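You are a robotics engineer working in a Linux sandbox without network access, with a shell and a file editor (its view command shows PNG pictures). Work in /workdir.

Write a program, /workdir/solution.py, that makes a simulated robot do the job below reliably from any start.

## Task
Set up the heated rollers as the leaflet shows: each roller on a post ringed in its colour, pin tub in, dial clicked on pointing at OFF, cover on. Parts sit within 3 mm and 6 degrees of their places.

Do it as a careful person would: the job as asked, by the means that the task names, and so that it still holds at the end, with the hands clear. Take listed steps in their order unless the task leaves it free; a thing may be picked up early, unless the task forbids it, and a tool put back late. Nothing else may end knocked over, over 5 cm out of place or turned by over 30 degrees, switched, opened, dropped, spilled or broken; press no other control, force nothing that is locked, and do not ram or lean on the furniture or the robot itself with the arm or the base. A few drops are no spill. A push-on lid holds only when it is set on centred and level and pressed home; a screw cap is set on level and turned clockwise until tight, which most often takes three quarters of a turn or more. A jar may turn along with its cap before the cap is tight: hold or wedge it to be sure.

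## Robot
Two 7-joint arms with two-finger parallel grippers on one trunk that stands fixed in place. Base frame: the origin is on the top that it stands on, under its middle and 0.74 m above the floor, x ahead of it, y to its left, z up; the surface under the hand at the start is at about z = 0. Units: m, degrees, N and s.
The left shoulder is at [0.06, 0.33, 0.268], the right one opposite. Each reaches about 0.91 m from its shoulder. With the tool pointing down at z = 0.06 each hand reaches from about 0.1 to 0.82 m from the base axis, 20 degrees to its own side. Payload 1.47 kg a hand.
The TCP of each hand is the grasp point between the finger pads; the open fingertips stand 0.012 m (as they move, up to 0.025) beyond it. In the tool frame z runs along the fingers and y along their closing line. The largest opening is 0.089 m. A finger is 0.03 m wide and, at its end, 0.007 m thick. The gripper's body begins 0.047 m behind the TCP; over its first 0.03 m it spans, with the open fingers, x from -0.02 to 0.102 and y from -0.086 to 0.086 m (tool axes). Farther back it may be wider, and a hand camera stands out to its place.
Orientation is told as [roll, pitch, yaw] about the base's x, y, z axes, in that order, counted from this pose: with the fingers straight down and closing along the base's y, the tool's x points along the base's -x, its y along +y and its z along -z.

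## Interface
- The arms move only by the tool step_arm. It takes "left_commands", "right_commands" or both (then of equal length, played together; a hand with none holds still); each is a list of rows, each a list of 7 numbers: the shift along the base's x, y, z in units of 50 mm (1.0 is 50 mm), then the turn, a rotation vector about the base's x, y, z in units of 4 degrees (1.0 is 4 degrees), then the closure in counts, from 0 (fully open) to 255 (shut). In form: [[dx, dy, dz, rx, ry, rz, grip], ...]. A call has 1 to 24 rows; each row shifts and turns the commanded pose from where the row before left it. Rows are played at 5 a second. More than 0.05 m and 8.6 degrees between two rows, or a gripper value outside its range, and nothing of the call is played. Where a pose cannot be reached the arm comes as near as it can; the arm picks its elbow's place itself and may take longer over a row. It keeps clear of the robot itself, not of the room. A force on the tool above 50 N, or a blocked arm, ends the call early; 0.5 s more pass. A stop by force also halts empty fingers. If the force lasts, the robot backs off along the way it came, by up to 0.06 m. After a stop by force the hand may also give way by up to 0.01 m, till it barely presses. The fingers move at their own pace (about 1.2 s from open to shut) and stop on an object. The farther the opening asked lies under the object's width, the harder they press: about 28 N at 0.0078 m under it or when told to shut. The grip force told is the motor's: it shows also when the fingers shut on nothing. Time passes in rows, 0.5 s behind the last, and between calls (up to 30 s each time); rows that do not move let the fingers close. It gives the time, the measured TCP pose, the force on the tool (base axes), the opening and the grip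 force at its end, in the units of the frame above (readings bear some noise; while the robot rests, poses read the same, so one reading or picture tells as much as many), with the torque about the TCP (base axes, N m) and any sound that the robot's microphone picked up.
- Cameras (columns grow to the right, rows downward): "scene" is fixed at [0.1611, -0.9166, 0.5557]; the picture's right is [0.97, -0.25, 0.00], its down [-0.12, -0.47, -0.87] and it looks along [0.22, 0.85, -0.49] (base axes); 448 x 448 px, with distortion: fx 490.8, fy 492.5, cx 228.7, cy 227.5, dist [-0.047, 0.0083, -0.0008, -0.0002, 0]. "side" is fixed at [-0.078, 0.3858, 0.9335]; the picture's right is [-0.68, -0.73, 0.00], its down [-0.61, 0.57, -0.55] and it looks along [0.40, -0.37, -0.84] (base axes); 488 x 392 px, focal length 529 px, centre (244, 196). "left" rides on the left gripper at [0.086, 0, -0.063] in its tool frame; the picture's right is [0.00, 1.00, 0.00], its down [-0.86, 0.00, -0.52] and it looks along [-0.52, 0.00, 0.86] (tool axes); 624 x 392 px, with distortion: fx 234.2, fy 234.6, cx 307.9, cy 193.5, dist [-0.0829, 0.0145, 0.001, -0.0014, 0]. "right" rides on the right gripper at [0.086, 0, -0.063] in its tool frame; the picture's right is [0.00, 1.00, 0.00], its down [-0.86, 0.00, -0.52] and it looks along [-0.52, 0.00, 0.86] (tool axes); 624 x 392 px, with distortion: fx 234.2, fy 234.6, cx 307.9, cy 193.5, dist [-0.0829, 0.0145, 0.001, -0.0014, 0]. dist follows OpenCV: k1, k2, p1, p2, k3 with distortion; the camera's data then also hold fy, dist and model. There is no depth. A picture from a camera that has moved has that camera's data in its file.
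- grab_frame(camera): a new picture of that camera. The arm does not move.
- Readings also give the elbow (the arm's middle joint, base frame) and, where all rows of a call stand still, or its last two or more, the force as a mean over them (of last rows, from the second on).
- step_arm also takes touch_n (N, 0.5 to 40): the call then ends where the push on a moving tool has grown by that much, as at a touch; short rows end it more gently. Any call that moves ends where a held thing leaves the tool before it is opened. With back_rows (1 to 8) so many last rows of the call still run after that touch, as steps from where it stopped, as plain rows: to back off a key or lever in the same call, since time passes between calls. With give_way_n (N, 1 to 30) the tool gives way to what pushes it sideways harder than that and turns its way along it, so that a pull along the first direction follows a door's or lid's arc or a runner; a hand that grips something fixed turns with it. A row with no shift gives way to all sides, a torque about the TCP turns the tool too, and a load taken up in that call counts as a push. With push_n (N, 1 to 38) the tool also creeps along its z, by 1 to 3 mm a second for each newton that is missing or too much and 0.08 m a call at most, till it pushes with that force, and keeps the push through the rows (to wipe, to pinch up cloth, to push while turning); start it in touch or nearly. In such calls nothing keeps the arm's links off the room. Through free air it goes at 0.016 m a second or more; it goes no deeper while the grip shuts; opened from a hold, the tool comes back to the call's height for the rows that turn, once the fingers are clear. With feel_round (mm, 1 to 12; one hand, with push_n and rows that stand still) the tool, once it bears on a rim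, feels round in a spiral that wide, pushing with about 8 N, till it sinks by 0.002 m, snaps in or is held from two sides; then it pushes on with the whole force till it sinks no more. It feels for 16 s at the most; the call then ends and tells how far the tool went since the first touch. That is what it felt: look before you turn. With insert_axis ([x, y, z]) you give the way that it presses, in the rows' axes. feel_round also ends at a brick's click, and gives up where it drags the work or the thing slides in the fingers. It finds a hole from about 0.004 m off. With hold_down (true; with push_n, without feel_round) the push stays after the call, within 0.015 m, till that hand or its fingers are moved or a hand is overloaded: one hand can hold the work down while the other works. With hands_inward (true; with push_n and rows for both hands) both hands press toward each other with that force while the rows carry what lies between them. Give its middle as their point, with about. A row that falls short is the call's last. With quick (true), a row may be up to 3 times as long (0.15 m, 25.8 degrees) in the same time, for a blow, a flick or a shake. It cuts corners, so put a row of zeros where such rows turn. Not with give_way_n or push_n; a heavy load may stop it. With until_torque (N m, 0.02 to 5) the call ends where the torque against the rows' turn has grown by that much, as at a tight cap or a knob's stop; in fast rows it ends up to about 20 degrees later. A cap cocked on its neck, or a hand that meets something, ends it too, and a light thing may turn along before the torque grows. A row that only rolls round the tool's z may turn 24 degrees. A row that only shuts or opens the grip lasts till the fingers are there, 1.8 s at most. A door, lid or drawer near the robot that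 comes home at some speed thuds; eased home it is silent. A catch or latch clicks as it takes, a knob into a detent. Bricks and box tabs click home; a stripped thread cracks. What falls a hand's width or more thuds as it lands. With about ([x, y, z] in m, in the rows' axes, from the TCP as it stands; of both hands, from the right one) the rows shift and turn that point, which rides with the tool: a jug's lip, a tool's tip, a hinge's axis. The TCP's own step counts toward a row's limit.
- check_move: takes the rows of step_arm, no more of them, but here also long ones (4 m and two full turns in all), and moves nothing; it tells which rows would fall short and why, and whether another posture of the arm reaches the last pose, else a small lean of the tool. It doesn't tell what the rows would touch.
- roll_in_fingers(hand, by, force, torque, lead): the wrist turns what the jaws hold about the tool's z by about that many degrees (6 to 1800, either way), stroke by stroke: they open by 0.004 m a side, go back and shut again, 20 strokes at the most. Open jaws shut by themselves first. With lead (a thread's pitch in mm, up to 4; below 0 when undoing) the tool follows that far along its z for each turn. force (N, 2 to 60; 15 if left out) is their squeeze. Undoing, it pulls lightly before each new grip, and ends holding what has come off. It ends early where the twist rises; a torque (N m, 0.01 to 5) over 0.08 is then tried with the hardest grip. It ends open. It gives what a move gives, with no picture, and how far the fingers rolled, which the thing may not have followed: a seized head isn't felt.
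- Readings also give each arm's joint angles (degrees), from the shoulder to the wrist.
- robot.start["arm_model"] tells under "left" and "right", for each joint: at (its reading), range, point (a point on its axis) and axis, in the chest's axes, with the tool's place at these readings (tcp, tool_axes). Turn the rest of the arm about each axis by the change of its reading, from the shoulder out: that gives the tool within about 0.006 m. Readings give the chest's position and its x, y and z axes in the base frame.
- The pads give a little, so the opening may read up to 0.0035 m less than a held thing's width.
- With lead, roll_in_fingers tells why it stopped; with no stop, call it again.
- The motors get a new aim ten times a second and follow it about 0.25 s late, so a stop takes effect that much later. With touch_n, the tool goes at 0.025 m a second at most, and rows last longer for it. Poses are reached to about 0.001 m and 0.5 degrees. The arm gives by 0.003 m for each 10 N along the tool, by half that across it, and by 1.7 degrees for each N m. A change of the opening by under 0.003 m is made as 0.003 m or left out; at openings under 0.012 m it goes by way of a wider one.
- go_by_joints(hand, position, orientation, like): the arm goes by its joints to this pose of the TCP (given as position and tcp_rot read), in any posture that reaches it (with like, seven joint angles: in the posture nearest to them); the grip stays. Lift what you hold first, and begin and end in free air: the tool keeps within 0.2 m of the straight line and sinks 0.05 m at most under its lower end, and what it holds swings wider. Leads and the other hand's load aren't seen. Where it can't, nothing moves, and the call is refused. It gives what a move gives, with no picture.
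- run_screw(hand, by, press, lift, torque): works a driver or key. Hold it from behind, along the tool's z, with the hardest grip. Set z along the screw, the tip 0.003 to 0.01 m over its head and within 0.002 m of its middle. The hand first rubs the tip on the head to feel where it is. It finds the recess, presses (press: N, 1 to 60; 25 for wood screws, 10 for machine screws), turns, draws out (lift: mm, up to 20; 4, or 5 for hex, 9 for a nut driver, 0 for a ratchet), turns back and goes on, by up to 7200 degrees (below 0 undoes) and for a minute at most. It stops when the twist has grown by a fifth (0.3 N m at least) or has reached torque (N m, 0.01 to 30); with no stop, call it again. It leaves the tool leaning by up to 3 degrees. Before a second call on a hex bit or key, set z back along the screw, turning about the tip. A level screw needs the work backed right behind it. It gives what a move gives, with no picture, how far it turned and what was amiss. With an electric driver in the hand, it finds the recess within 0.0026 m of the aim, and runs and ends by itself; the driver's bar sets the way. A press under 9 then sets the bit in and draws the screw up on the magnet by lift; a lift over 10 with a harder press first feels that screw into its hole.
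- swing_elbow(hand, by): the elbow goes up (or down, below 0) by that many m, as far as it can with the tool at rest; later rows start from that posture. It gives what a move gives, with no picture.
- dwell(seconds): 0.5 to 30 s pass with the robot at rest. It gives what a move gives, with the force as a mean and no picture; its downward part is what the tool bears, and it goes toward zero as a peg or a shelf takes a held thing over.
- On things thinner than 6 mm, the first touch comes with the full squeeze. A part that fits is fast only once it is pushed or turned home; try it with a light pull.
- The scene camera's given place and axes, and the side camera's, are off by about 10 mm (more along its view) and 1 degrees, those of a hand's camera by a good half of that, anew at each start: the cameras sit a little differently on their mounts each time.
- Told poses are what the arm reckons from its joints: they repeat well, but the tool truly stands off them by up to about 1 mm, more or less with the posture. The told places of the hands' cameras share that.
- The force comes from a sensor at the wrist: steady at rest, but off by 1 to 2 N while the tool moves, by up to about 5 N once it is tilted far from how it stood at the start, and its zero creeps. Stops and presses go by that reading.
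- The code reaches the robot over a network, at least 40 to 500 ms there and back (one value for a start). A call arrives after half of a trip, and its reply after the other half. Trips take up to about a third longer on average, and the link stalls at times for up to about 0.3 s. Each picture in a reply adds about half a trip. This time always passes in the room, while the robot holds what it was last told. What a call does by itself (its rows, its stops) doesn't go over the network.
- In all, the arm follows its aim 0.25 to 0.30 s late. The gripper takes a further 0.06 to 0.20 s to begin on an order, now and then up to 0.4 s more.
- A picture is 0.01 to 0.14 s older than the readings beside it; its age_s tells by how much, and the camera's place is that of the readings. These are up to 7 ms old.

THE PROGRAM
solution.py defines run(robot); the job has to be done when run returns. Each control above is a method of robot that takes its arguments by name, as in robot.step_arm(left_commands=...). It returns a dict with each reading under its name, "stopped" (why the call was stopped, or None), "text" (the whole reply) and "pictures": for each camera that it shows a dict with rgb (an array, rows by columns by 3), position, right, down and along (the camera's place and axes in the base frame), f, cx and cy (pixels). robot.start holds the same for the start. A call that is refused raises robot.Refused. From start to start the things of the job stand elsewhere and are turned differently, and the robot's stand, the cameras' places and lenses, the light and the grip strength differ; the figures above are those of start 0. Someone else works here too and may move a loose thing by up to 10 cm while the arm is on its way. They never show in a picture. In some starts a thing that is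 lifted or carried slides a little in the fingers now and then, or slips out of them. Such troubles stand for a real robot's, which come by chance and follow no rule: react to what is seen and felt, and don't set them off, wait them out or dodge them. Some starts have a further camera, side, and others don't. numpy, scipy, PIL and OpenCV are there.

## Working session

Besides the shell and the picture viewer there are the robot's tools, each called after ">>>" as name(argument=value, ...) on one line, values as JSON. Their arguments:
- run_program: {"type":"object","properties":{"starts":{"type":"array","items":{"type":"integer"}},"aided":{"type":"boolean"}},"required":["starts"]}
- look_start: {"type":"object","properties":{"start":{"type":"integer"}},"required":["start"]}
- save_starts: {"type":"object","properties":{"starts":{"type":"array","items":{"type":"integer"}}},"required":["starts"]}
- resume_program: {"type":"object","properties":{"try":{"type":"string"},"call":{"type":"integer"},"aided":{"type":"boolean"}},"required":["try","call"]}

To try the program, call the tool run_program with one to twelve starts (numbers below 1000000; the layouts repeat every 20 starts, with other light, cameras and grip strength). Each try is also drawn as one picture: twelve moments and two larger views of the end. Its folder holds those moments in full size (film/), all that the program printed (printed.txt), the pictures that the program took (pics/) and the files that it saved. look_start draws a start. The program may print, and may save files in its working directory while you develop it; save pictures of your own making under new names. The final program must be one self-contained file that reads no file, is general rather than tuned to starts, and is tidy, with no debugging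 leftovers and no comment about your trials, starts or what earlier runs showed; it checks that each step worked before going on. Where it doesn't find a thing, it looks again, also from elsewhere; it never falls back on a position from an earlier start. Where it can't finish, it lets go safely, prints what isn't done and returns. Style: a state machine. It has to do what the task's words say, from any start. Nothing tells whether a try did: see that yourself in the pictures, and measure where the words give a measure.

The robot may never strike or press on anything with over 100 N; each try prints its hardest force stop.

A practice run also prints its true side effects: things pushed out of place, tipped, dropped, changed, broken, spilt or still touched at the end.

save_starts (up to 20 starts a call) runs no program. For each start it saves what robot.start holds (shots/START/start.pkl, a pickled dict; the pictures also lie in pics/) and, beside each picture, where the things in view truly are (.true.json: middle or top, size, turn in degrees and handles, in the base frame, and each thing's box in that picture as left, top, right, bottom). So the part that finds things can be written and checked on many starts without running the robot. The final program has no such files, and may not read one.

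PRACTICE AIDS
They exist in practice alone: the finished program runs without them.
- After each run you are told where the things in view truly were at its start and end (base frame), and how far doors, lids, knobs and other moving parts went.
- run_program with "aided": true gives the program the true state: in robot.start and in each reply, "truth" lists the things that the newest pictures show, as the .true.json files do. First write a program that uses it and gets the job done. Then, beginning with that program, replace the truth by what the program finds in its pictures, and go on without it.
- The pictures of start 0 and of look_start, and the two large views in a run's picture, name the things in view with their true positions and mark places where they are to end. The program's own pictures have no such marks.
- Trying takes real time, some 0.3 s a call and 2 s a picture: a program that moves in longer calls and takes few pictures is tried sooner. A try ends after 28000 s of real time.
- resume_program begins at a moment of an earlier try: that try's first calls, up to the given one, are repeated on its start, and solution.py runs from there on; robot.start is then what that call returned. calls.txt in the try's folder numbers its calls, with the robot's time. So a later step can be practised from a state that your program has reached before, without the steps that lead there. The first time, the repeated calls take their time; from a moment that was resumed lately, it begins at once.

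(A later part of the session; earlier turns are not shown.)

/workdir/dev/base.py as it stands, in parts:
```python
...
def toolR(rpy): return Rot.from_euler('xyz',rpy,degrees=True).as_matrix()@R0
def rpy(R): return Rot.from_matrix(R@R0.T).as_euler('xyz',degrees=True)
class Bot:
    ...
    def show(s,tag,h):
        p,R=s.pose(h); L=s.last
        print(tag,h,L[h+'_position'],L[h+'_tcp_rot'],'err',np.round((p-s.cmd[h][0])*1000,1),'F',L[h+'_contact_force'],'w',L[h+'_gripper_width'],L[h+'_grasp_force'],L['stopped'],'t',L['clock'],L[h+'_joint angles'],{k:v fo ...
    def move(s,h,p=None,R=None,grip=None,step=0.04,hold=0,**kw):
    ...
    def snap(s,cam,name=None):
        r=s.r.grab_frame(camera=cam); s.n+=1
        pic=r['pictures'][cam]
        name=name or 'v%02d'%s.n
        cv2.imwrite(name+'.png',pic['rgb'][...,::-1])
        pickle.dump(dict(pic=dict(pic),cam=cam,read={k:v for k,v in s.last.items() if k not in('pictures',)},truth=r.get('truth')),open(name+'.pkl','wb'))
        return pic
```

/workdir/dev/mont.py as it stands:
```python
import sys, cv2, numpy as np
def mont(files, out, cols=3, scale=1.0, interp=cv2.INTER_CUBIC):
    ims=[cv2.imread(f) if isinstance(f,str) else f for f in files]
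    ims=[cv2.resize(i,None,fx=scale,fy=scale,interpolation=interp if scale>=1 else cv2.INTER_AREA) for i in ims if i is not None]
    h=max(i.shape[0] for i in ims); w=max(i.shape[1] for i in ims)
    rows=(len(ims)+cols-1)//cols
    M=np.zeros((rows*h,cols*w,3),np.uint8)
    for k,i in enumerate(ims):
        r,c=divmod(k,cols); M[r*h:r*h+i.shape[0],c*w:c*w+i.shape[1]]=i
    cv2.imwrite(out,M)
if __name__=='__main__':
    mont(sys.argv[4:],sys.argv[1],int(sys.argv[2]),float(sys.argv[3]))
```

>>> run_program(starts=[0])

```text
start 0: the program ran to its end; ended at 86 s after 59 calls; force stops 0; side effects: none; picture: runs/003_start0/film.png
truly, at the start (base frame, m): roller heater middle [0.275, -0.077, 0.051], turned -144.0 degrees; pink hair roller middle [0.422, 0.35, 0.042], turned -90.0 degrees; pink hair roller middle [0.314, 0.216, 0.042], turned 170.0 degrees; pink hair roller middle [0.291, 0.361, 0.042], turned 159.0 degrees; purple hair roller middle [0.443, 0.276, 0.042], turned 28.0 degrees; purple hair roller middle [0.487, 0.172, 0.035], turned 5.0 degrees; purple hair roller middle [0.234, 0.287, 0.042], turned -10.0 degrees; purple hair roller middle [0.233, 0.161, 0.042], turned 18.0 degrees; teal hair roller middle [0.403, 0.189, 0.042], turned -146.0 degrees; teal hair roller middle [0.351, 0.324, 0.042], turned -173.0 degrees; teal hair roller middle [0.34, 0.152, 0.042], turned -90.0 degrees; teal hair roller middle [0.34, 0.284, 0.042], turned -90.0 degrees; pin tub middle [0.245, -0.331, 0.033], turned -90.0 degrees; roller cover middle [0.399, -0.401, 0.065], turned -90.0 degrees; heat dial middle [0.271, -0.436, 0.017], turned -87.0 degrees; roller set leaflet middle [0.601, 0.001, 0.133], turned -88.0 degrees
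truly, at the end (base frame, m): roller heater middle [0.275, -0.077, 0.051], turned -144.0 degrees; pink hair roller middle [0.422, 0.35, 0.042], turned -90.0 degrees; pink hair roller middle [0.315, 0.216, 0.042], turned 170.0 degrees; pink hair roller middle [0.291, 0.361, 0.042], turned 159.0 degrees; purple hair roller middle [0.443, 0.276, 0.042], turned 29.0 degrees; purple hair roller middle [0.487, 0.172, 0.035], turned 5.0 degrees; purple hair roller middle [0.234, 0.287, 0.042], turned -10.0 degrees; purple hair roller middle [0.233, 0.161, 0.042], turned 18.0 degrees; teal hair roller middle [0.403, 0.189, 0.042], turned -146.0 degrees; teal hair roller middle [0.351, 0.324, 0.042], turned -173.0 degrees; teal hair roller middle [0.34, 0.152, 0.042], turned -90.0 degrees; teal hair roller middle [0.34, 0.284, 0.042], turned -90.0 degrees; pin tub middle [0.245, -0.331, 0.033], turned -90.0 degrees; roller cover middle [0.402, -0.4, 0.065], turned -90.0 degrees; heat dial middle [0.271, -0.436, 0.017], turned -87.0 degrees; roller board middle [0.34, 0.251, 0.004], turned -90.0 degrees
 150.9, -45.2, 85.2, -113.1] {'hardest press of base, trunk or arm so far': '56 N', 'stops so far': 2}
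move left [0.313, 0.2155, 0.1998] [0.0, -0.3, -0.3] err [-1.  -0.5 -0.2] F [0.3, 0.4, -0.2] w 0.0749 0.0 None t 75.2 [-90.6, 65.5, 129.3, 150.9, -45.3, 85.2, -113.1] {'hardest press of base, trunk or arm so far': '56 N', 'stops so far': 2}
move left [0.313, 0.2155, 0.1997] [0.0, -0.3, -0.3] err [-1.  -0.5 -0.3] F [0.4, 0.4, -0.2] w 0.0816 0.1 None t 76.3 [-90.6, 65.5, 129.3, 150.9, -45.3, 85.2, -113.1] {'hardest press of base, trunk or arm so far': '56 N', 'stops so far': 2}
move left [0.313, 0.2155, 0.1997] [0.0, -0.3, -0.3] err [-1.  -0.5 -0.3] F [0.4, 0.5, -0.2] w 0.089 0.0 None t 77.3 [-90.6, 65.5, 129.3, 150.9, -45.3, 85.2, -113.1] {'hardest press of base, trunk or arm so far': '56 N', 'stops so far': 2}
move left [0.313, 0.2155, 0.1996] [0.0, -0.4, -0.3] err [-1.  -0.5 -0.4] F [0.4, 0.3, -0.3] w 0.0403 0.1 None t 79.0 [-90.6, 65.5, 129.3, 150.9, -45.3, 85.2, -113.1] {'hardest press of base, trunk or arm so far': '56 N', 'stops so far': 2}
move left [0.313, 0.2155, 0.1996] [0.0, -0.4, -0.3] err [-1.  -0.5 -0.4] F [0.4, 0.3, -0.2] w 0.0333 0.1 None t 80.1 [-90.6, 65.5, 129.3, 150.9, -45.3, 85.2, -113.1] {'hardest press of base, trunk or arm so far': '56 N', 'stops so far': 2}
move left [0.313, 0.2156, 0.1995] [0.0, -0.4, -0.3] err [-1.  -0.4 -0.5] F [0.3, 0.3, -0.2] w 0.0262 0.1 None t 81.3 [-90.6, 65.5, 129.3, 151.0, -45.3, 85.2, -113.1] {'hardest press of base, trunk or arm so far': '56 N', 'stops so far': 2}
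move left [0.313, 0.2156, 0.2006] [0.0, -0.4, -0.3] err [-1.  -0.4  0.6] F [0.3, 0.3, -0.2] w 0.0192 0.0 None t 82.4 [-90.6, 65.5, 129.4, 150.8, -45.2, 85.3, -113.1] {'hardest press of base, trunk or arm so far': '56 N', 'stops so far': 2}
move left [0.313, 0.2156, 0.2006] [0.0, -0.4, -0.3] err [-1.  -0.4  0.6] F [0.3, 0.3, -0.2] w 0.0125 0.1 None t 83.5 [-90.6, 65.5, 129.4, 150.8, -45.2, 85.3, -113.1] {'hardest press of base, trunk or arm so far': '56 N', 'stops so far': 2}
move left [0.313, 0.2156, 0.2005] [0.0, -0.4, -0.3] err [-1.  -0.4  0.5] F [0.4, 0.2, -0.2] w 0.0048 0.1 None t 84.5 [-90.6, 65.5, 129.4, 150.8, -45.2, 85.3, -113.1] {'hardest press of base, trunk or arm so far': '56 N', 'stops so far': 2}
move left [0.313, 0.2157, 0.2005] [0.0, -0.4, -0.3] err [-1.  -0.3  0.5] F [0.4, 0.2, -0.2] w 0.0 22.6 None t 85.6 [-90.6, 65.5, 129.4, 150.8, -45.2, 85.3, -113.1] {'hardest press of base, trunk or arm so far': '56 N', 'stops so far': 2}
```

```bash
cd /workdir; grep -v '^left_\|^right_\|^chest' runs/003_start0/printed.txt | sed "s/{'hardest press of base, trunk or arm so far'/{hp/" | cut -c1-330 | head -42; python3 dev/mont.py view/a.png 3 1 runs/003_start0/v*.png
```

```text
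move right [0.3296, -0.1205, 0.2997] [0.1, -0.2, 0.0] err [-0.4 -0.5 -0.3] F [0.0, 0.2, 0.1] w 0.089 0.1 None t 1.7 [24.3, -27.6, 10.9, 130.8, 5.1, 76.2, -147.1] {}
dwell right [0.3299, -0.12, 0.2998] [0.0, 0.0, 0.0] err [-0.1  0.  -0.2] F [0.1, 0.2, 0.2] w 0.089 0.0 None t 2.8 [24.3, -27.4, 11.0, 130.6, 5.1, 76.4, -147.1] {}
dwell right [0.3299, -0.12, 0.2998] [0.0, -0.1, 0.0] err [-0.1  0.  -0.2] F [0.2, 0.2, 0.1] w 0.089 0.1 None t 3.9 [24.3, -27.4, 11.0, 130.6, 5.1, 76.4, -147.1] {}
dwell right [0.3299, -0.12, 0.2998] [0.0, -0.1, 0.0] err [-0.1  0.  -0.2] F [0.1, 0.2, 0.1] w 0.089 0.0 None t 6.6 [24.3, -27.4, 11.0, 130.6, 5.1, 76.4, -147.1] {}
move left [0.314, 0.2161, 0.1305] [0.1, 0.1, -0.1] err [0.  0.1 0.5] F [0.2, 0.2, 0.3] w 0.0579 0.1 None t 8.4 [69.6, -42.8, -47.0, 160.3, -36.0, 57.8, -127.5] {}
dwell left [0.314, 0.2163, 0.1305] [-0.1, 0.0, -0.1] err [0.  0.3 0.5] F [0.2, 0.1, 0.0] w 0.0579 0.0 None t 9.6 [69.5, -43.0, -47.0, 160.4, -36.1, 57.7, -127.5] {}
dwell left [0.314, 0.2164, 0.1305] [-0.1, 0.0, -0.1] err [0.  0.4 0.5] F [0.0, 0.1, 0.1] w 0.0579 0.1 None t 10.7 [69.5, -43.0, -47.0, 160.4, -36.1, 57.7, -127.5] {}
move left [0.314, 0.2161, 0.0782] [0.0, 0.1, -0.1] err [0.  0.1 0.2] F [0.0, 0.2, 0.1] w 0.0579 0.1 None t 12.2 [72.8, -33.3, -55.8, 163.8, -40.5, 44.3, -126.8] {}
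dwell left [0.3141, 0.216, 0.0785] [-0.1, 0.0, -0.1] err [0.1 0.  0.5] F [0.2, 0.3, 0.2] w 0.0579 0.1 None t 13.3 [72.7, -33.4, -55.7, 163.8, -40.6, 44.3, -126.7] {}
move left [0.3141, 0.216, 0.0786] [-0.1, 0.0, -0.1] err [0.1 0.  0.6] F [-0.1, 0.1, 0.4] w 0.0378 27.9 None t 15.0 [72.7, -33.4, -55.7, 163.8, -40.5, 44.3, -126.7] {}
move left [0.3135, 0.2159, 0.2993] [0.0, 0.0, -0.1] err [-0.5 -0.1 -0.7] F [0.0, 0.1, -0.6] w 0.0378 27.8 None t 17.1 [71.6, -49.8, -31.7, 138.1, -23.7, 87.3, -129.0] {}
move right [0.3299, -0.0003, 0.3205] [0.2, -0.1, 90.0] err [-0.1 -0.3  0.5] F [0.1, 0.0, 0.1] w 0.089 0.1 None t 21.2 [153.8, -61.7, -60.4, 107.9, -52.5, 105.5, -175.4] {}
move right [0.3309, -0.0009, 0.3145] [-1.8, -46.7, 91.4] err [ 0.9 -0.9 14.5] F [-0.8, -1.8, -1.0] w 0.089 0.0 stopped in row 7 (right hand): the arm was blocked (forearm on something outside); the commanded pose is now the measured one t 24.3 [134.2, -106.2, -54.6, 141.8, -77.0, 77.9, -175.3] {'the right forearm leant on someth
move right [0.3144, 0.0899, 0.27] [-1.6, -46.6, 91.3] err [ 0.4 -0.1  0. ] F [-0.7, -1.9, -0.8] w 0.089 0.0 None t 25.6 [142.8, -95.1, -68.1, 138.3, -87.5, 62.9, -167.4] {hp: '56 N', 'stops so far': 1}
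move left [0.3139, 0.2165, 0.2995] [-0.3, 0.0, -89.8] err [-0.1  0.5 -0.5] F [0.6, 0.3, -0.4] w 0.0378 28.3 None t 28.9 [131.3, -93.5, -37.7, 130.9, -51.9, 129.5, -175.0] {hp: '56 N', 'stops so far': 1}
move left [0.3136, 0.2158, 0.2992] [-0.1, -0.1, -0.4] err [-0.4 -0.2 -0.8] F [0.2, 0.2, -0.3] w 0.0378 28.0 None t 32.2 [110.3, -76.7, -42.4, 134.3, -44.7, 110.5, -101.2] {hp: '56 N', 'stops so far': 1}
move left [0.3141, 0.2502, 0.2993] [-80.1, -0.3, 0.0] err [ 0.1  0.2 -0.7] F [-1.0, 0.0, 0.3] w 0.0378 27.5 None t 35.0 [53.7, -115.7, -81.1, 157.0, -25.3, 70.5, -146.9] {hp: '56 N', 'stops so far': 1}
move left [0.3142, 0.2158, 0.2995] [0.0, -0.3, -0.2] err [ 0.2 -0.2 -0.5] F [0.4, 0.1, -0.5] w 0.0378 27.6 None t 38.1 [76.1, -52.1, -33.9, 137.9, -26.4, 88.9, -126.1] {hp: '56 N', 'stops so far': 1}
move right [0.3185, -0.0138, 0.3186] [-3.6, -46.7, 92.4] err [-11.5 136.2 -31.4] F [-0.5, -1.6, -1.0] w 0.089 0.2 stopped in row 5 (right hand): the arm was blocked (forearm on something outside); the commanded pose is now the measured one t 40.5 [131.9, -106.7, -52.8, 144.7, -75.7, 78.5, -174.7] {'right hand out of reach, appro
move right [0.3302, -0.2998, 0.3489] [-0.1, 0.1, 90.3] err [ 0.2  0.2 -1.1] F [-0.2, 0.2, 0.1] w 0.089 0.0 None t 43.5 [136.2, -97.0, -24.1, 120.1, -49.5, 147.8, -175.5] {hp: '56 N', 'stops so far': 2}
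move left [0.3303, -0.0305, 0.2987] [-0.2, -0.4, -0.1] err [ 0.3 -0.5 -1.3] F [0.4, 0.3, -0.6] w 0.0378 28.2 None t 45.7 [94.7, -7.7, -39.0, 111.8, -5.3, 73.9, -122.7] {hp: '56 N', 'stops so far': 2}
move left [0.3299, -0.0293, 0.1887] [-0.1, -0.4, -0.1] err [-0.1  0.7 -1.3] F [0.5, 0.3, -0.8] w 0.0378 27.9 None t 47.2 [92.2, -2.0, -38.8, 125.5, -1.8, 55.7, -125.7] {hp: '56 N', 'stops so far': 2}
move left [0.1655, -0.1561, 0.1892] [-0.2, -0.1, -90.1] err [-0.3  0.3 -0.8] F [0.6, 0.1, -0.1] w 0.0378 27.7 None t 52.4 [8.1, 27.0, 78.5, 113.3, -29.4, 64.0, -171.1] {hp: '56 N', 'stops so far': 2}
move left [0.1654, -0.1559, 0.1246] [-0.2, -0.2, -90.0] err [-0.4  0.5 -0.4] F [0.5, 0.1, -0.2] w 0.0378 27.6 None t 53.6 [12.7, 34.0, 72.3, 117.3, -38.7, 57.6, -165.2] {hp: '56 N', 'stops so far': 2}
move left [0.1657, -0.1555, 0.112] [-0.2, -0.1, -90.0] err [-0.1  0.9 22. ] F [0.8, 0.7, 0.5] w 0.0378 27.9 stopped in row 6 (left hand): the force on the tool changed by as much as was asked; the commanded pose now lies on the row's line, as far along as the tool got t 55.5 [13.9, 34.9, 70.5, 117.8, -40.1, 56.4, -164.4] {hp: '5
clock: 55.5
left joints allow a turn about the tool's z of: [20.0, -360.0]
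hardest press of base, trunk or arm so far: 56 N
stops so far: 2
stopped in row 6 (left hand): the force on the tool changed by as much as was asked; the commanded pose now lies on the row's line, as far along as the tool got
dwell left [0.1655, -0.1558, 0.1121] [-0.3, -0.2, -90.0] err [-0.2 -0.3  0.1] F [0.4, 0.1, 0.2] w 0.0378 27.8 None t 56.7 [13.9, 34.9, 70.5, 117.8, -40.1, 56.3, -164.4] {hp: '56 N', 'stops so far': 2}
move left [0.1653, -0.1558, 0.132] [-0.2, -0.2, -90.0] err [-0.4 -0.3  0. ] F [0.4, 0.2, -0.7] w 0.0378 28.1 None t 57.8 [11.9, 33.4, 73.4, 117.0, -37.9, 58.5, -165.7] {hp: '56 N', 'stops so far': 2}
dwell left [0.1652, -0.156, 0.1318] [-0.3, -0.2, -90.0] err [-0.5 -0.5 -0.2] F [0.5, 0.2, -0.6] w 0.0378 28.3 None t 58.9 [12.0, 33.4, 73.3, 117.0, -37.9, 58.5, -165.6] {hp: '56 N', 'stops so far': 2}
move left [0.1649, -0.1573, 0.25] [-0.3, -0.2, -90.0] err [-0.9 -0.9  0. ] F [0.5, 0.1, -0.5] w 0.0378 28.0 None t 60.3 [3.9, 33.5, 90.1, 106.0, -34.3, 76.6, -167.1] {hp: '56 N', 'stops so far': 2}
move left [0.3147, 0.2158, 0.2499] [-0.1, -0.4, -0.2] err [ 0.7 -0.2 -0.1] F [0.1, 0.1, -0.7] w 0.0378 27.8 None t 63.4 [-89.3, 64.4, 135.1, 144.1, -39.8, 91.2, -114.0] {hp: '56 N', 'stops so far': 2}
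move left [0.3142, 0.2154, 0.0996] [0.0, -0.3, -0.3] err [ 0.2 -0.6 -0.4] F [0.2, 0.4, -0.5] w 0.0378 27.5 None t 64.8 [-90.1, 61.7, 111.6, 159.7, -60.5, 70.5, -110.3] {hp: '56 N', 'stops so far': 2}
move left [0.3149, 0.2156, 0.0788] [0.1, -0.3, -0.3] err [ 0.9 -0.4  8.8] F [0.2, 0.5, 0.5] w 0.0378 28.3 stopped in row 9 (left hand): the force on the tool changed by as much as was asked; the commanded pose now lies on the row's line, as far along as the tool got t 67.3 [-88.7, 60.1, 106.6, 160.5, -64.6, 67.2, -109.2] {hp: '5
dwell left [0.3149, 0.2156, 0.0788] [0.0, -0.3, -0.3] err [0. 0. 0.] F [0.2, 0.3, 0.2] w 0.0378 27.3 None t 68.4 [-88.7, 60.1, 106.6, 160.5, -64.6, 67.2, -109.2] {hp: '56 N', 'stops so far': 2}
move left [0.3149, 0.2155, 0.0787] [0.1, -0.3, -0.3] err [ 0.  -0.1 -0.1] F [0.3, 0.3, 0.0] w 0.0464 0.1 None t 69.5 [-88.7, 60.1, 106.6, 160.5, -64.6, 67.1, -109.2] {hp: '56 N', 'stops so far': 2}
move left [0.313, 0.2155, 0.2001] [0.0, -0.4, -0.3] err [-1.  -0.5  0.1] F [0.6, 0.4, -0.3] w 0.0467 0.1 None t 71.0 [-90.7, 65.6, 129.4, 151.0, -45.3, 85.2, -113.1] {hp: '56 N', 'stops so far': 2}
move left [0.313, 0.2155, 0.1999] [0.0, -0.3, -0.3] err [-1.  -0.5 -0.1] F [0.4, 0.4, -0.3] w 0.0538 0.1 None t 72.0 [-90.6, 65.5, 129.4, 150.9, -45.2, 85.2, -113.1] {hp: '56 N', 'stops so far': 2}
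move left [0.313, 0.2155, 0.1999] [0.0, -0.3, -0.3] err [-1.  -0.5 -0.1] F [0.4, 0.4, -0.3] w 0.0608 0.0 None t 73.1 [-90.6, 65.5, 129.4, 150.9, -45.2, 85.2, -113.1] {hp: '56 N', 'stops so far': 2}
```

View /workdir/view/a.png

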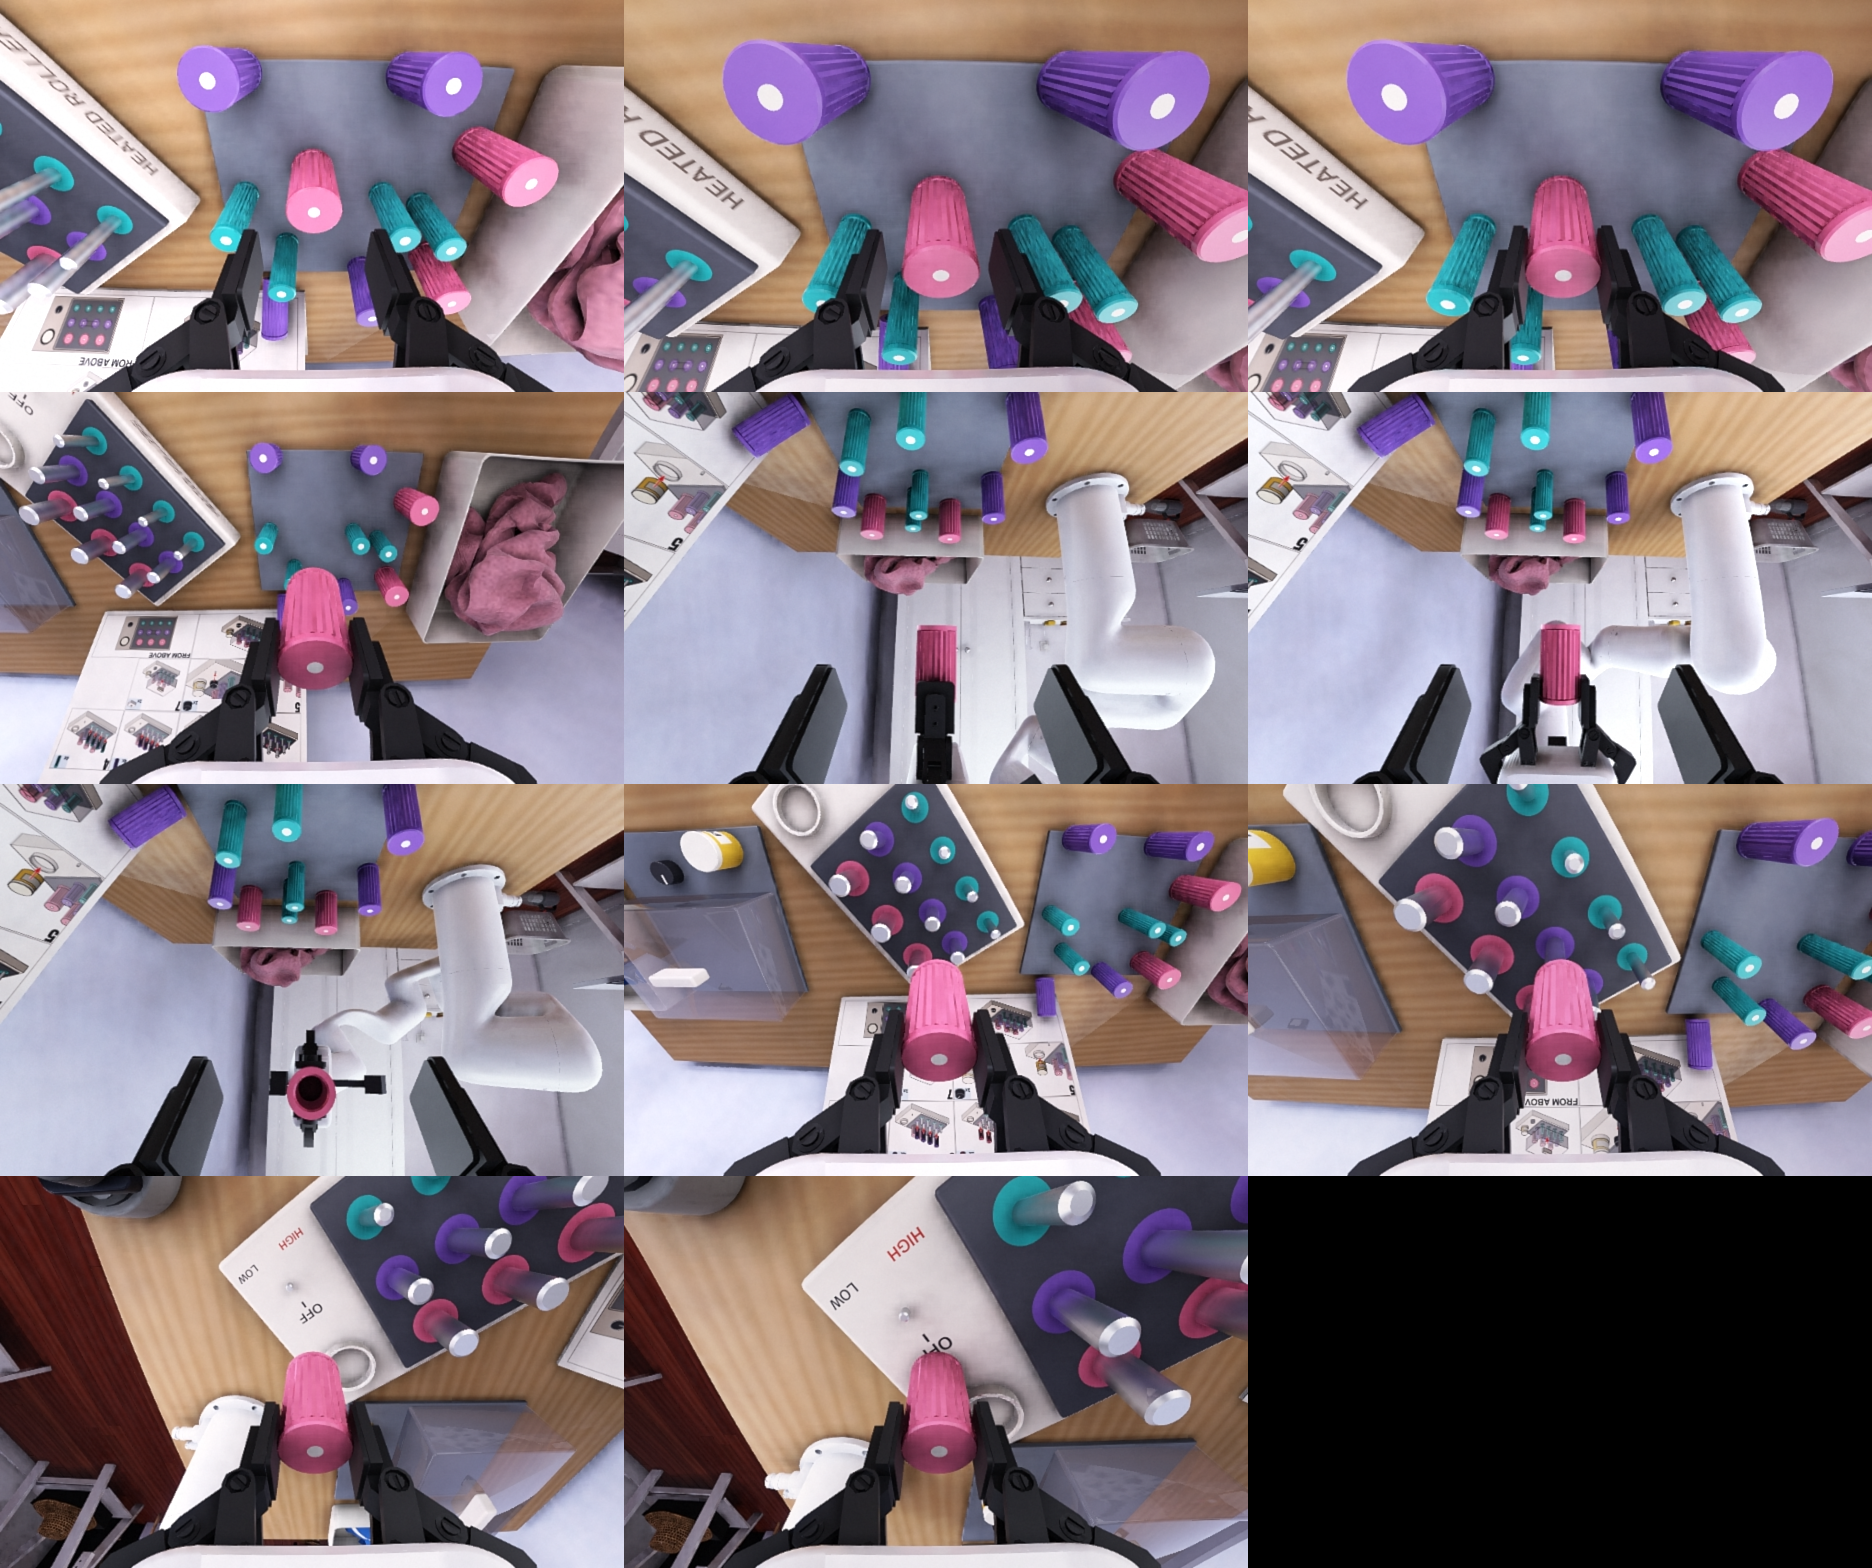

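```bash
cd /workdir; python3 - <<'E'
import cv2,sys
sys.path.insert(0,'dev')
from mont import mont
d='runs/003_start0/'
a=cv2.imread(d+'v05.png')[210:392,230:400]; b=cv2.imread(d+'v06.png')[210:392,230:400]; c=cv2.imread(d+'v07.png')[210:392,230:400]
mont([a,b,c],'view/a.png',3,3.6)
E
python3 - <<'E'
import cv2
f='runs/003_start0/film/'
import os; print(os.listdir(f))
E
```

```text
['03_24s.png', '07_63s.png', '06_52s.png', '11_86s.png', '08_68s.png', '00_0s.png', '09_74s.png', '04_32s.png', '01_7s.png', '02_17s.png', '05_44s.png', '10_86s.png']
```

View /workdir/view/a.png

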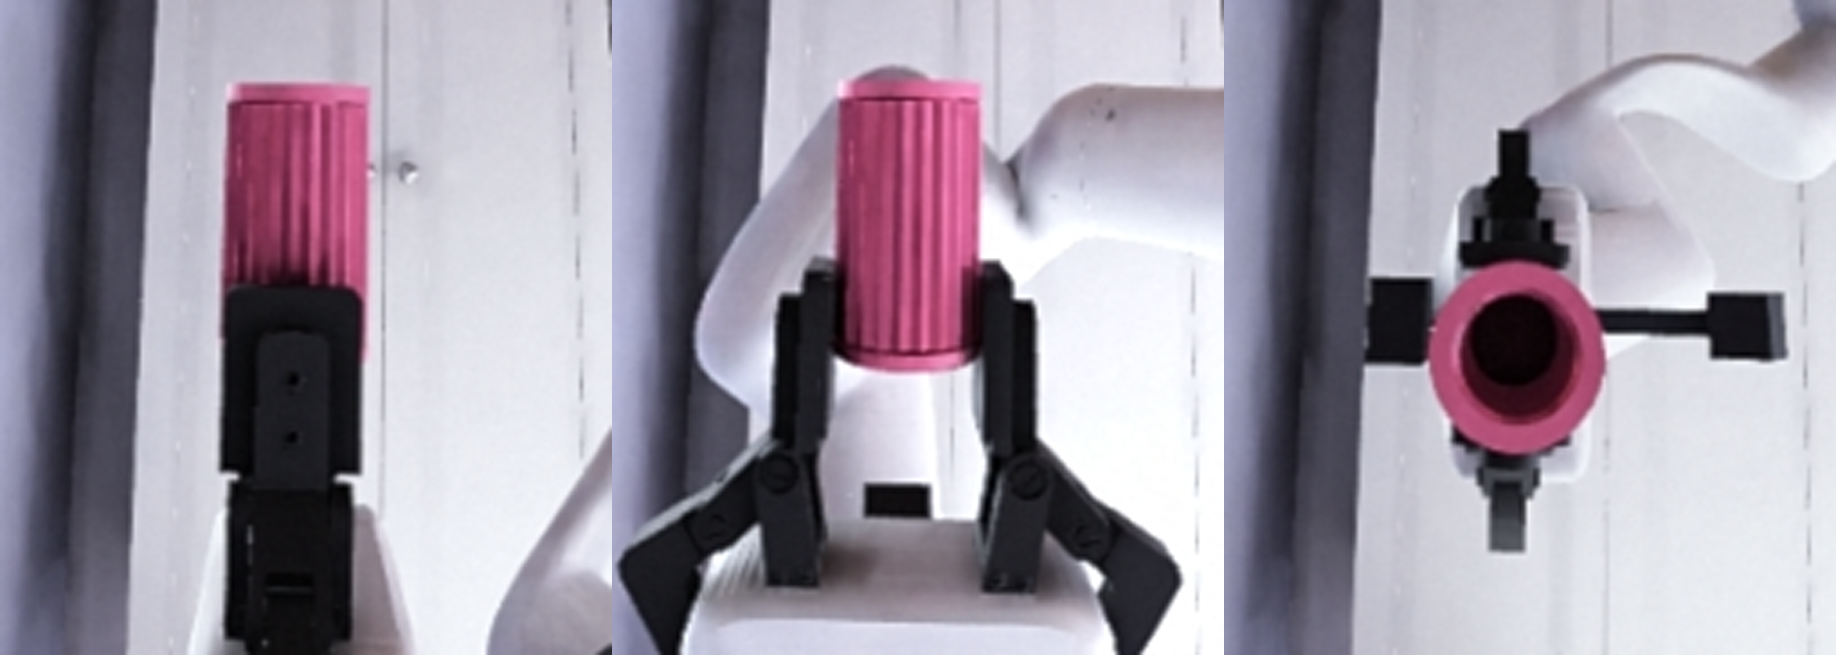

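View /workdir/runs/003_start0/film.png

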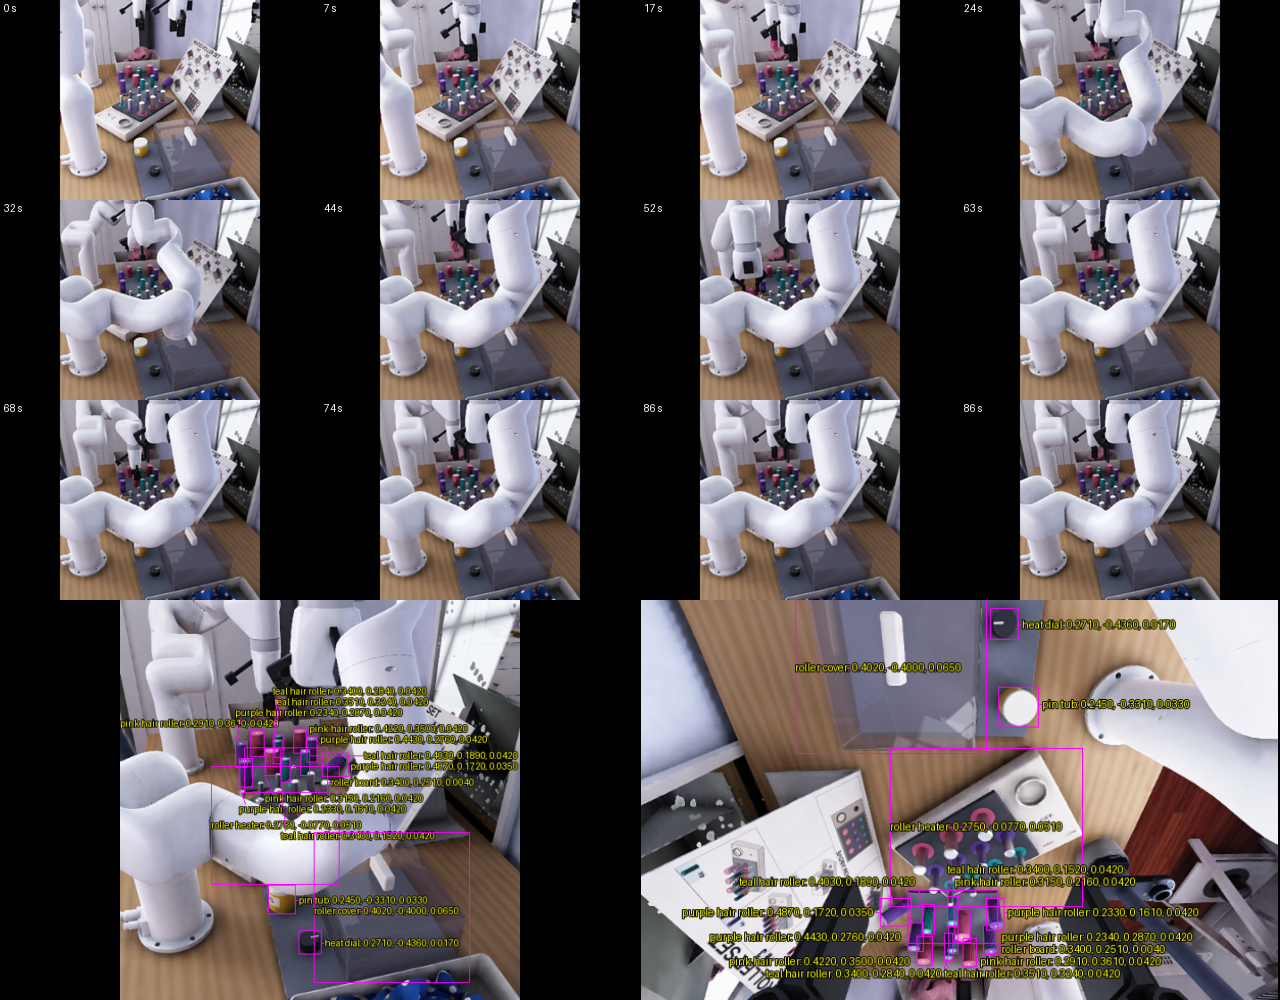

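```bash
cd /workdir; cat > dev/kin.py <<'E'
import numpy as np
from scipy.spatial.transform import Rotation as Rot
def skew(a):
    return np.array([[0,-a[2],a[1]],[a[2],0,-a[0]],[-a[1],a[0],0]])
class Kin:
    def __init__(s,start,side):
        m=start['arm_model'][side]; c=np.array(start['chest position']); A=np.array(start['chest axes']).T
        s.at=np.radians(m['at']); s.lim=np.radians(m['range'])
        s.pts=np.array(m['point'])@A.T+c; ax=np.array(m['axis'])@A.T; s.ax=ax/np.linalg.norm(ax,axis=1)[:,None]
        s.tcp=A@m['tcp']+c; s.R=A@Rot.from_matrix(np.array(m['tool_axes']).T).as_matrix()
        s.K=np.array([skew(a) for a in s.ax]); s.K2=s.K@s.K
    def fk(s,q):
        q=np.atleast_2d(q); d=q-s.at; n=len(q)
        R=np.broadcast_to(np.eye(3),(n,3,3)); t=np.zeros((n,3)); P=np.empty((n,7,3)); A=np.empty((n,7,3))
        for j in range(7):
            P[:,j]=R@s.pts[j]+t; A[:,j]=R@s.ax[j]
            R=R@(np.eye(3)+np.sin(d[:,j])[:,None,None]*s.K[j]+(1-np.cos(d[:,j]))[:,None,None]*s.K2[j])
            t=P[:,j]-R@s.pts[j]
        return R@s.tcp+t,R@s.R,P,A
    def ik(s,q,p,R,iters=40,pull=0.0):
        q=np.array(np.atleast_2d(q),float)
        for it in range(iters):
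            pp,RR,P,A=s.fk(q)
            e=np.c_[p-pp,0.3*Rot.from_matrix(R@RR.transpose(0,2,1)).as_rotvec()]
            J=np.concatenate([np.cross(A,pp[:,None]-P),0.3*A],2).transpose(0,2,1)
            Jp=J.transpose(0,2,1)@np.linalg.inv(J@J.transpose(0,2,1)+1e-4*np.eye(6))
            dq=(Jp@e[...,None])[...,0]
            if pull and it<iters-8:
                g=np.zeros_like(q); g[:,2]=-pull*q[:,2]
                m=np.radians(20)
                g[:,:6]+=(np.maximum(0,s.lim[:,0]+m-q)-np.maximum(0,q-s.lim[:,1]+m))[:,:6]*3
                dq+=g-(Jp@(J@g[...,None]))[...,0]
            dq*=np.minimum(1,0.4/np.maximum(1e-9,np.abs(dq).max(1)))[:,None]
            q+=dq
            if pull: q[:,[0,2,4,6]]=(q[:,[0,2,4,6]]+np.pi)%(2*np.pi)-np.pi
        return q,np.linalg.norm(e,axis=1)
E
python3 - <<'E'
import sys,pickle,glob,re; sys.path.insert(0,'dev')
from kin import *; from base import toolR
np.set_printoptions(precision=4,suppress=True,linewidth=160)
st=pickle.load(open('shots/0/start.pkl','rb'))
K={h:Kin(st,h) for h in('left','right')}
for h in K:
    p,R,P,A=K[h].fk(np.radians([0,0,0,90,0,90,0])); print(h,p,R,P,A,sep='\n')
prev={}
for l in open('runs/003_start0/printed.txt').readlines()[:75]:
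    m=re.match(r'(move|dwell) (\w+) (\[.*?\]) (\[.*?\]) .* t [\d.]+ (\[.*?\])',l)
    if not m or m[1]=='dwell': continue
    h=m[2]; p=np.array(eval(m[3])); R=toolR(eval(m[4])); q=np.radians(eval(m[5]))
    pp,RR,_,_=K[h].fk(q)
    out=''
    if h in prev:
        p0,R0,qq=prev[h]
        w=Rot.from_matrix(R@R0.T).as_rotvec()
        for t in np.linspace(0,1,20): qq,e=K[h].ik(qq,p0+t*(p-p0),Rot.from_rotvec(w*t).as_matrix()@R0,3)
        out=(round(np.linalg.norm(p-p0),3),np.round(np.degrees(q-qq[0]),1))
    print(h,np.round((pp[0]-p)*1000,1),out)
    prev[h]=(p,R,q)
E
```

```text
left
[[0.531  0.3301 0.3916]]
[[[ 1.     -0.0001 -0.    ]
  [-0.0001 -1.      0.    ]
  [-0.     -0.     -1.    ]]]
[[[0.0599 0.33   0.268 ]
  [0.0599 0.33   0.268 ]
  [0.06   0.33   0.5611]
  [0.1124 0.33   0.561 ]
  [0.4549 0.33   0.6385]
  [0.4549 0.33   0.6385]
  [0.5309 0.3301 0.5414]]]
[[[ 0.      0.     -1.    ]
  [ 0.0001  1.      0.    ]
  [-0.0001  0.0001 -1.    ]
  [ 0.      1.      0.0001]
  [-1.     -0.      0.0001]
  [ 0.      1.      0.    ]
  [ 0.     -0.      1.    ]]]
right
[[ 0.5309 -0.3301  0.3918]]
[[[ 1.     -0.      0.0001]
  [-0.     -1.     -0.    ]
  [ 0.0001  0.     -1.    ]]]
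[[[ 0.0599 -0.33    0.268 ]
  [ 0.0599 -0.33    0.268 ]
  [ 0.0599 -0.33    0.5611]
  [ 0.1124 -0.33    0.561 ]
  [ 0.4549 -0.3299  0.6385]
  [ 0.4549 -0.3299  0.6385]
  [ 0.5309 -0.33    0.5416]]]
[[[ 0.      0.      1.    ]
  [ 0.0001  1.      0.    ]
  [-0.0001 -0.      1.    ]
  [-0.      1.     -0.    ]
  [ 1.      0.      0.    ]
  [-0.0001  1.     -0.0001]
  [ 0.0001 -0.     -1.    ]]]
right [ 0.4 -0.2  0.1] 
left [-0.4  0.2 -0.3] 
left [-0.2  0.  -0.4] (np.float64(0.052), array([ 0.6, -0.4, -0.7, -0. , -0.7,  0.2,  0.4]))
left [-0.  -0.1 -0.3] (np.float64(0.0), array([ 0.1,  0.1, -0. , -0. ,  0. , -0.1,  0. ]))
left [ 0.4 -0.4  0.1] (np.float64(0.221), array([-0.4,  0.3,  0.2, -0. ,  0.3, -0.2, -0.3]))
right [-0.2 -0.1 -0.2] (np.float64(0.122), array([112.9, -51.3, -69.2,  -4.9, -54.3,  27.9,  45.5]))
right [-0.6 -0.   0.1] (np.float64(0.006), array([ 4.1, -5.7,  2.4, -0.3, -3.5,  6.2,  1.4]))
right [ 0.1 -0.2 -0.4] (np.float64(0.102), array([-3.3,  7.6, -2.7,  0.1,  3.8, -7.6, -0. ]))
left [ 0.   0.1 -0. ] (np.float64(0.001), array([ 35.5, -29. ,   3.8,  -4.9, -14.9,  30. ,  26.9]))
left [-0.   0.1  0.2] (np.float64(0.001), array([-0.4,  0.2,  0.1,  0.1,  0.1, -0.3, -0.2]))
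left [-0.3 -0.1 -0.2] (np.float64(0.034), array([-21.4,  47.7, -14.1,   4.7,  27.9, -30.3, -30.4]))
left [-0.1 -0.2  0.1] (np.float64(0.034), array([-6.2,  3.5,  2.9,  0.5,  3.5, -2.7, -4.3]))
right [-0.7 -0.1 -0. ] (np.float64(0.115), array([ 4.6, -6. ,  2.4, -0.4, -3.6,  6.7,  1.7]))
right [-0.3 -0.1  0.5] (np.float64(0.288), array([ 21.6, -11.2,   9.7,  -3.5,  -2.4,  17.2,  17.9]))
left [0.2 0.5 0.1] (np.float64(0.247), array([-1.3,  0.1,  1.2,  0. ,  0.1,  0. , -0.2]))
left [0.6 0.4 0.3] (np.float64(0.11), array([-2.1, -0. ,  2. ,  0. ,  0.1, -0. , -0.2]))
left [-0.6  0.1 -0.1] (np.float64(0.208), array([-94.5,  18.8, 104.5,  -1.3, -33.9,   5.9,  24.6]))
left [-0.1 -0.1 -0. ] (np.float64(0.065), array([-1.4,  2.4,  2.2, -0.3, -2.7,  1.4,  1.8]))
left [0.6 0.2 0. ] (np.float64(0.013), array([-0.1, -0. , -0. , -0. ,  0. ,  0. ,  0. ]))
left [0.2 0.4 0.1] (np.float64(0.02), array([-0.1,  0. ,  0.1,  0. ,  0. ,  0. , -0.1]))
left [-0.7  0.5 -0.6] (np.float64(0.118), array([-0.1,  6.4,  3.8, -0.5, -6.3,  3.2,  4.5]))
left [-0.3 -0.2 -0.2] (np.float64(0.402), array([ 0.5,  0.4, -0.2, -0.1, -0.3,  0.4,  0.4]))
left [-0.3 -0.2  0.1] (np.float64(0.15), array([ 0.1,  0.2, -0. , -0. , -0.1,  0.2,  0.1]))
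left [-0.4 -0.  -0.2] (np.float64(0.021), array([ 0. ,  0.2, -0.1,  0.1, -0.1,  0.1,  0. ]))
left [-0.3 -0.3  0. ] (np.float64(0.0), array([-0.1,  0.1,  0. ,  0.1,  0. , -0.1, -0.1]))
left [-0.3  0.3 -0.5] (np.float64(0.121), array([-0.1,  0.1, -0. ,  0.1, -0. , -0. , -0.1]))
left [-0.3 -0.1  0.1] (np.float64(0.0), array([-0. ,  0. ,  0.1,  0.1,  0. , -0. , -0. ]))
left [-0.3 -0.1  0.1] (np.float64(0.0), array([ 0. ,  0. ,  0.1,  0.1, -0. ,  0. , -0. ]))
left [-0.3  0.  -0.2] (np.float64(0.0), array([ 0.,  0., -0.,  0.,  0.,  0., -0.]))
left [ 0.1  0.2 -0.2] (np.float64(0.0), array([-0. ,  0. , -0. ,  0. , -0.1,  0. , -0. ]))
left [ 0.1  0.2 -0.1] (np.float64(0.0), array([-0. ,  0. ,  0. ,  0. , -0.1,  0. , -0.1]))
left [ 0.1  0.2 -0.1] (np.float64(0.0), array([-0. ,  0. ,  0. ,  0. , -0.1,  0. , -0.1]))
left [ 0.1  0.2 -0. ] (np.float64(0.0), array([ 0. , -0. , -0. , -0. ,  0. ,  0.1, -0.1]))
left [ 0.1  0.2 -0. ] (np.float64(0.0), array([ 0. , -0. , -0. , -0. ,  0. ,  0.1, -0.1]))
left [-0.5  0.1 -0.5] (np.float64(0.0), array([ 0. , -0. , -0. ,  0. ,  0. ,  0.1, -0.1]))
left [ 0.1  0.2 -0.2] (np.float64(0.001), array([ 0. , -0. , -0.1, -0. , -0. ,  0. , -0.1]))
left [ 0.1  0.2 -0.2] (np.float64(0.0), array([ 0. , -0. , -0.1, -0. , -0. ,  0. , -0.1]))
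left [ 0.1  0.2 -0.1] (np.float64(0.0), array([ 0. , -0. , -0.1, -0. ,  0. ,  0. , -0.1]))
left [ 0.1  0.1 -0.1] (np.float64(0.0), array([ 0. , -0.1, -0.1, -0.1,  0. ,  0. , -0. ]))
```

```bash
cd /workdir; cat > dev/go.py <<'E'
MOUNT_P=np.array([0.086,0,-0.063])
MOUNT_R=np.array([[0,1,0],[-0.8563,0,-0.5165],[-0.5165,0,0.8563]]).T
def view_pose(c,t,heading):
    a=np.array(t,float)-c; a/=np.linalg.norm(a)
    d=-np.array([np.cos(heading),np.sin(heading),0]); d-=a*(a@d); d/=np.linalg.norm(d)
    R=np.c_[np.cross(d,a),d,a]@MOUNT_R.T
    R=Rot.from_matrix(R).as_matrix()
    return np.array(c)-R@MOUNT_P,R
def postures(k,side,p,R,qnow):
    az=np.arctan2(p[1]-k.pts[0,1],p[0]-k.pts[0,0])*(1 if side=='right' else -1)
    az=np.degrees(az)
    seeds=[[az+d*0.5,-10,-d,120,w,v,s] for d in(0,) for w,v in((0,70),(90,40),(-90,40),(170,-30),(-170,-30)) for s in(-120,0,120)]
    q,e=k.ik(np.radians(seeds),p,R,50,0.2)
    ok=(e<5e-4)&(q>k.lim[:,0]+0.1).all(1)&(q<k.lim[:,1]-0.1).all(1)
    q=q[ok]
    if not len(q): return q,[]
    P=k.fk(q)[2]
    cost=np.abs(q-qnow).max(1)*0.3+np.abs(q[:,2])+0.5*np.abs(q[:,4])+20*np.maximum(0,0.42-P[:,3,2])+2*np.maximum(0,-q[:,1]-0.9)
    o=np.argsort(cost); return q[o],cost[o]
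def go(b,K,h,poses):
    qnow=np.radians(b.last[h+'_joint angles']); c=[]
    for p,R in poses:
        q,cost=postures(K[h],h,p,R,qnow)
        if len(q): c.append((cost[0],q[0],p,R))
    c.sort(key=lambda x:x[0])
    for cost,q,p,R in c[:4]:
        t=time.time(); t0=b.last['clock']
        try: b.last=b.r.go_by_joints(hand=h,position=[float(x) for x in p],orientation=[float(x) for x in rpy(R)],like=[float(x) for x in np.degrees(q)])
        except b.r.Refused as e: print('refused',h,np.round(p,3),np.round(np.degrees(qnow)),np.round(np.degrees(q)),e); continue
        b.cmd[h]=(p,R); b.show('go',h); print('   asked',np.round(np.degrees(q),1),'dq max %.0f'%np.degrees(np.abs(q-qnow).max()),'sim %.1f real %.1f'%(b.last['clock']-t0,time.time()-t))
        return True
    print('NO WAY',h,poses[0][0]); return False
E
cat dev/base.py dev/kin.py dev/go.py > solution.py; cat >> solution.py <<'E'
def run(robot):
    b=Bot(robot); K={h:Kin(robot.start,h) for h in('left','right')}
    H=[t for t in robot.start['truth'] if t['name']=='roller heater'][0]
    hc=np.array([*H['centre'][:2],0.04])
    def park(h):
        s=1 if h=='left' else -1
        go(b,K,h,[(np.array([0.33,s*0.52,0.36]),toolR([0,0,y])) for y in(90,180,-90)])
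    def look(h,c,t,heads=range(0,360,45)):
        if go(b,K,h,[view_pose(np.array(c),t,np.radians(a)) for a in heads]):
            b.move(h); b.snap(h)
    for h in('left','right'):
        p=b.cmd[h][0]; b.move(h,[p[0],p[1],max(p[2],0.34)])
    park('left')
    for h,s in(('right',-1),('left',1)):
        look(h,[0.33,0.05*s,0.46],[0.31,0,0])
        for a in (0,90,180,270):
            a=a+(45 if h=='left' else -45)+(-90 if h=='right' else 90)
            d=np.array([np.cos(np.radians(a)),np.sin(np.radians(a)),0])
            look(h,hc+0.07*d+[0,0,0.29],hc,[a-15,a,a+15])
        for c in ([0.45,0.2],[0.22,0.17],[0.3,0.32],[0.45,0.45],[0.25,0.52]):
            c=np.array([c[0],s*c[1],0.42]); look(h,c,[0.5*c[0]+0.16,0.7*c[1]+s*0.1,0])
        park(h)
E
```

```text
(no output)
```

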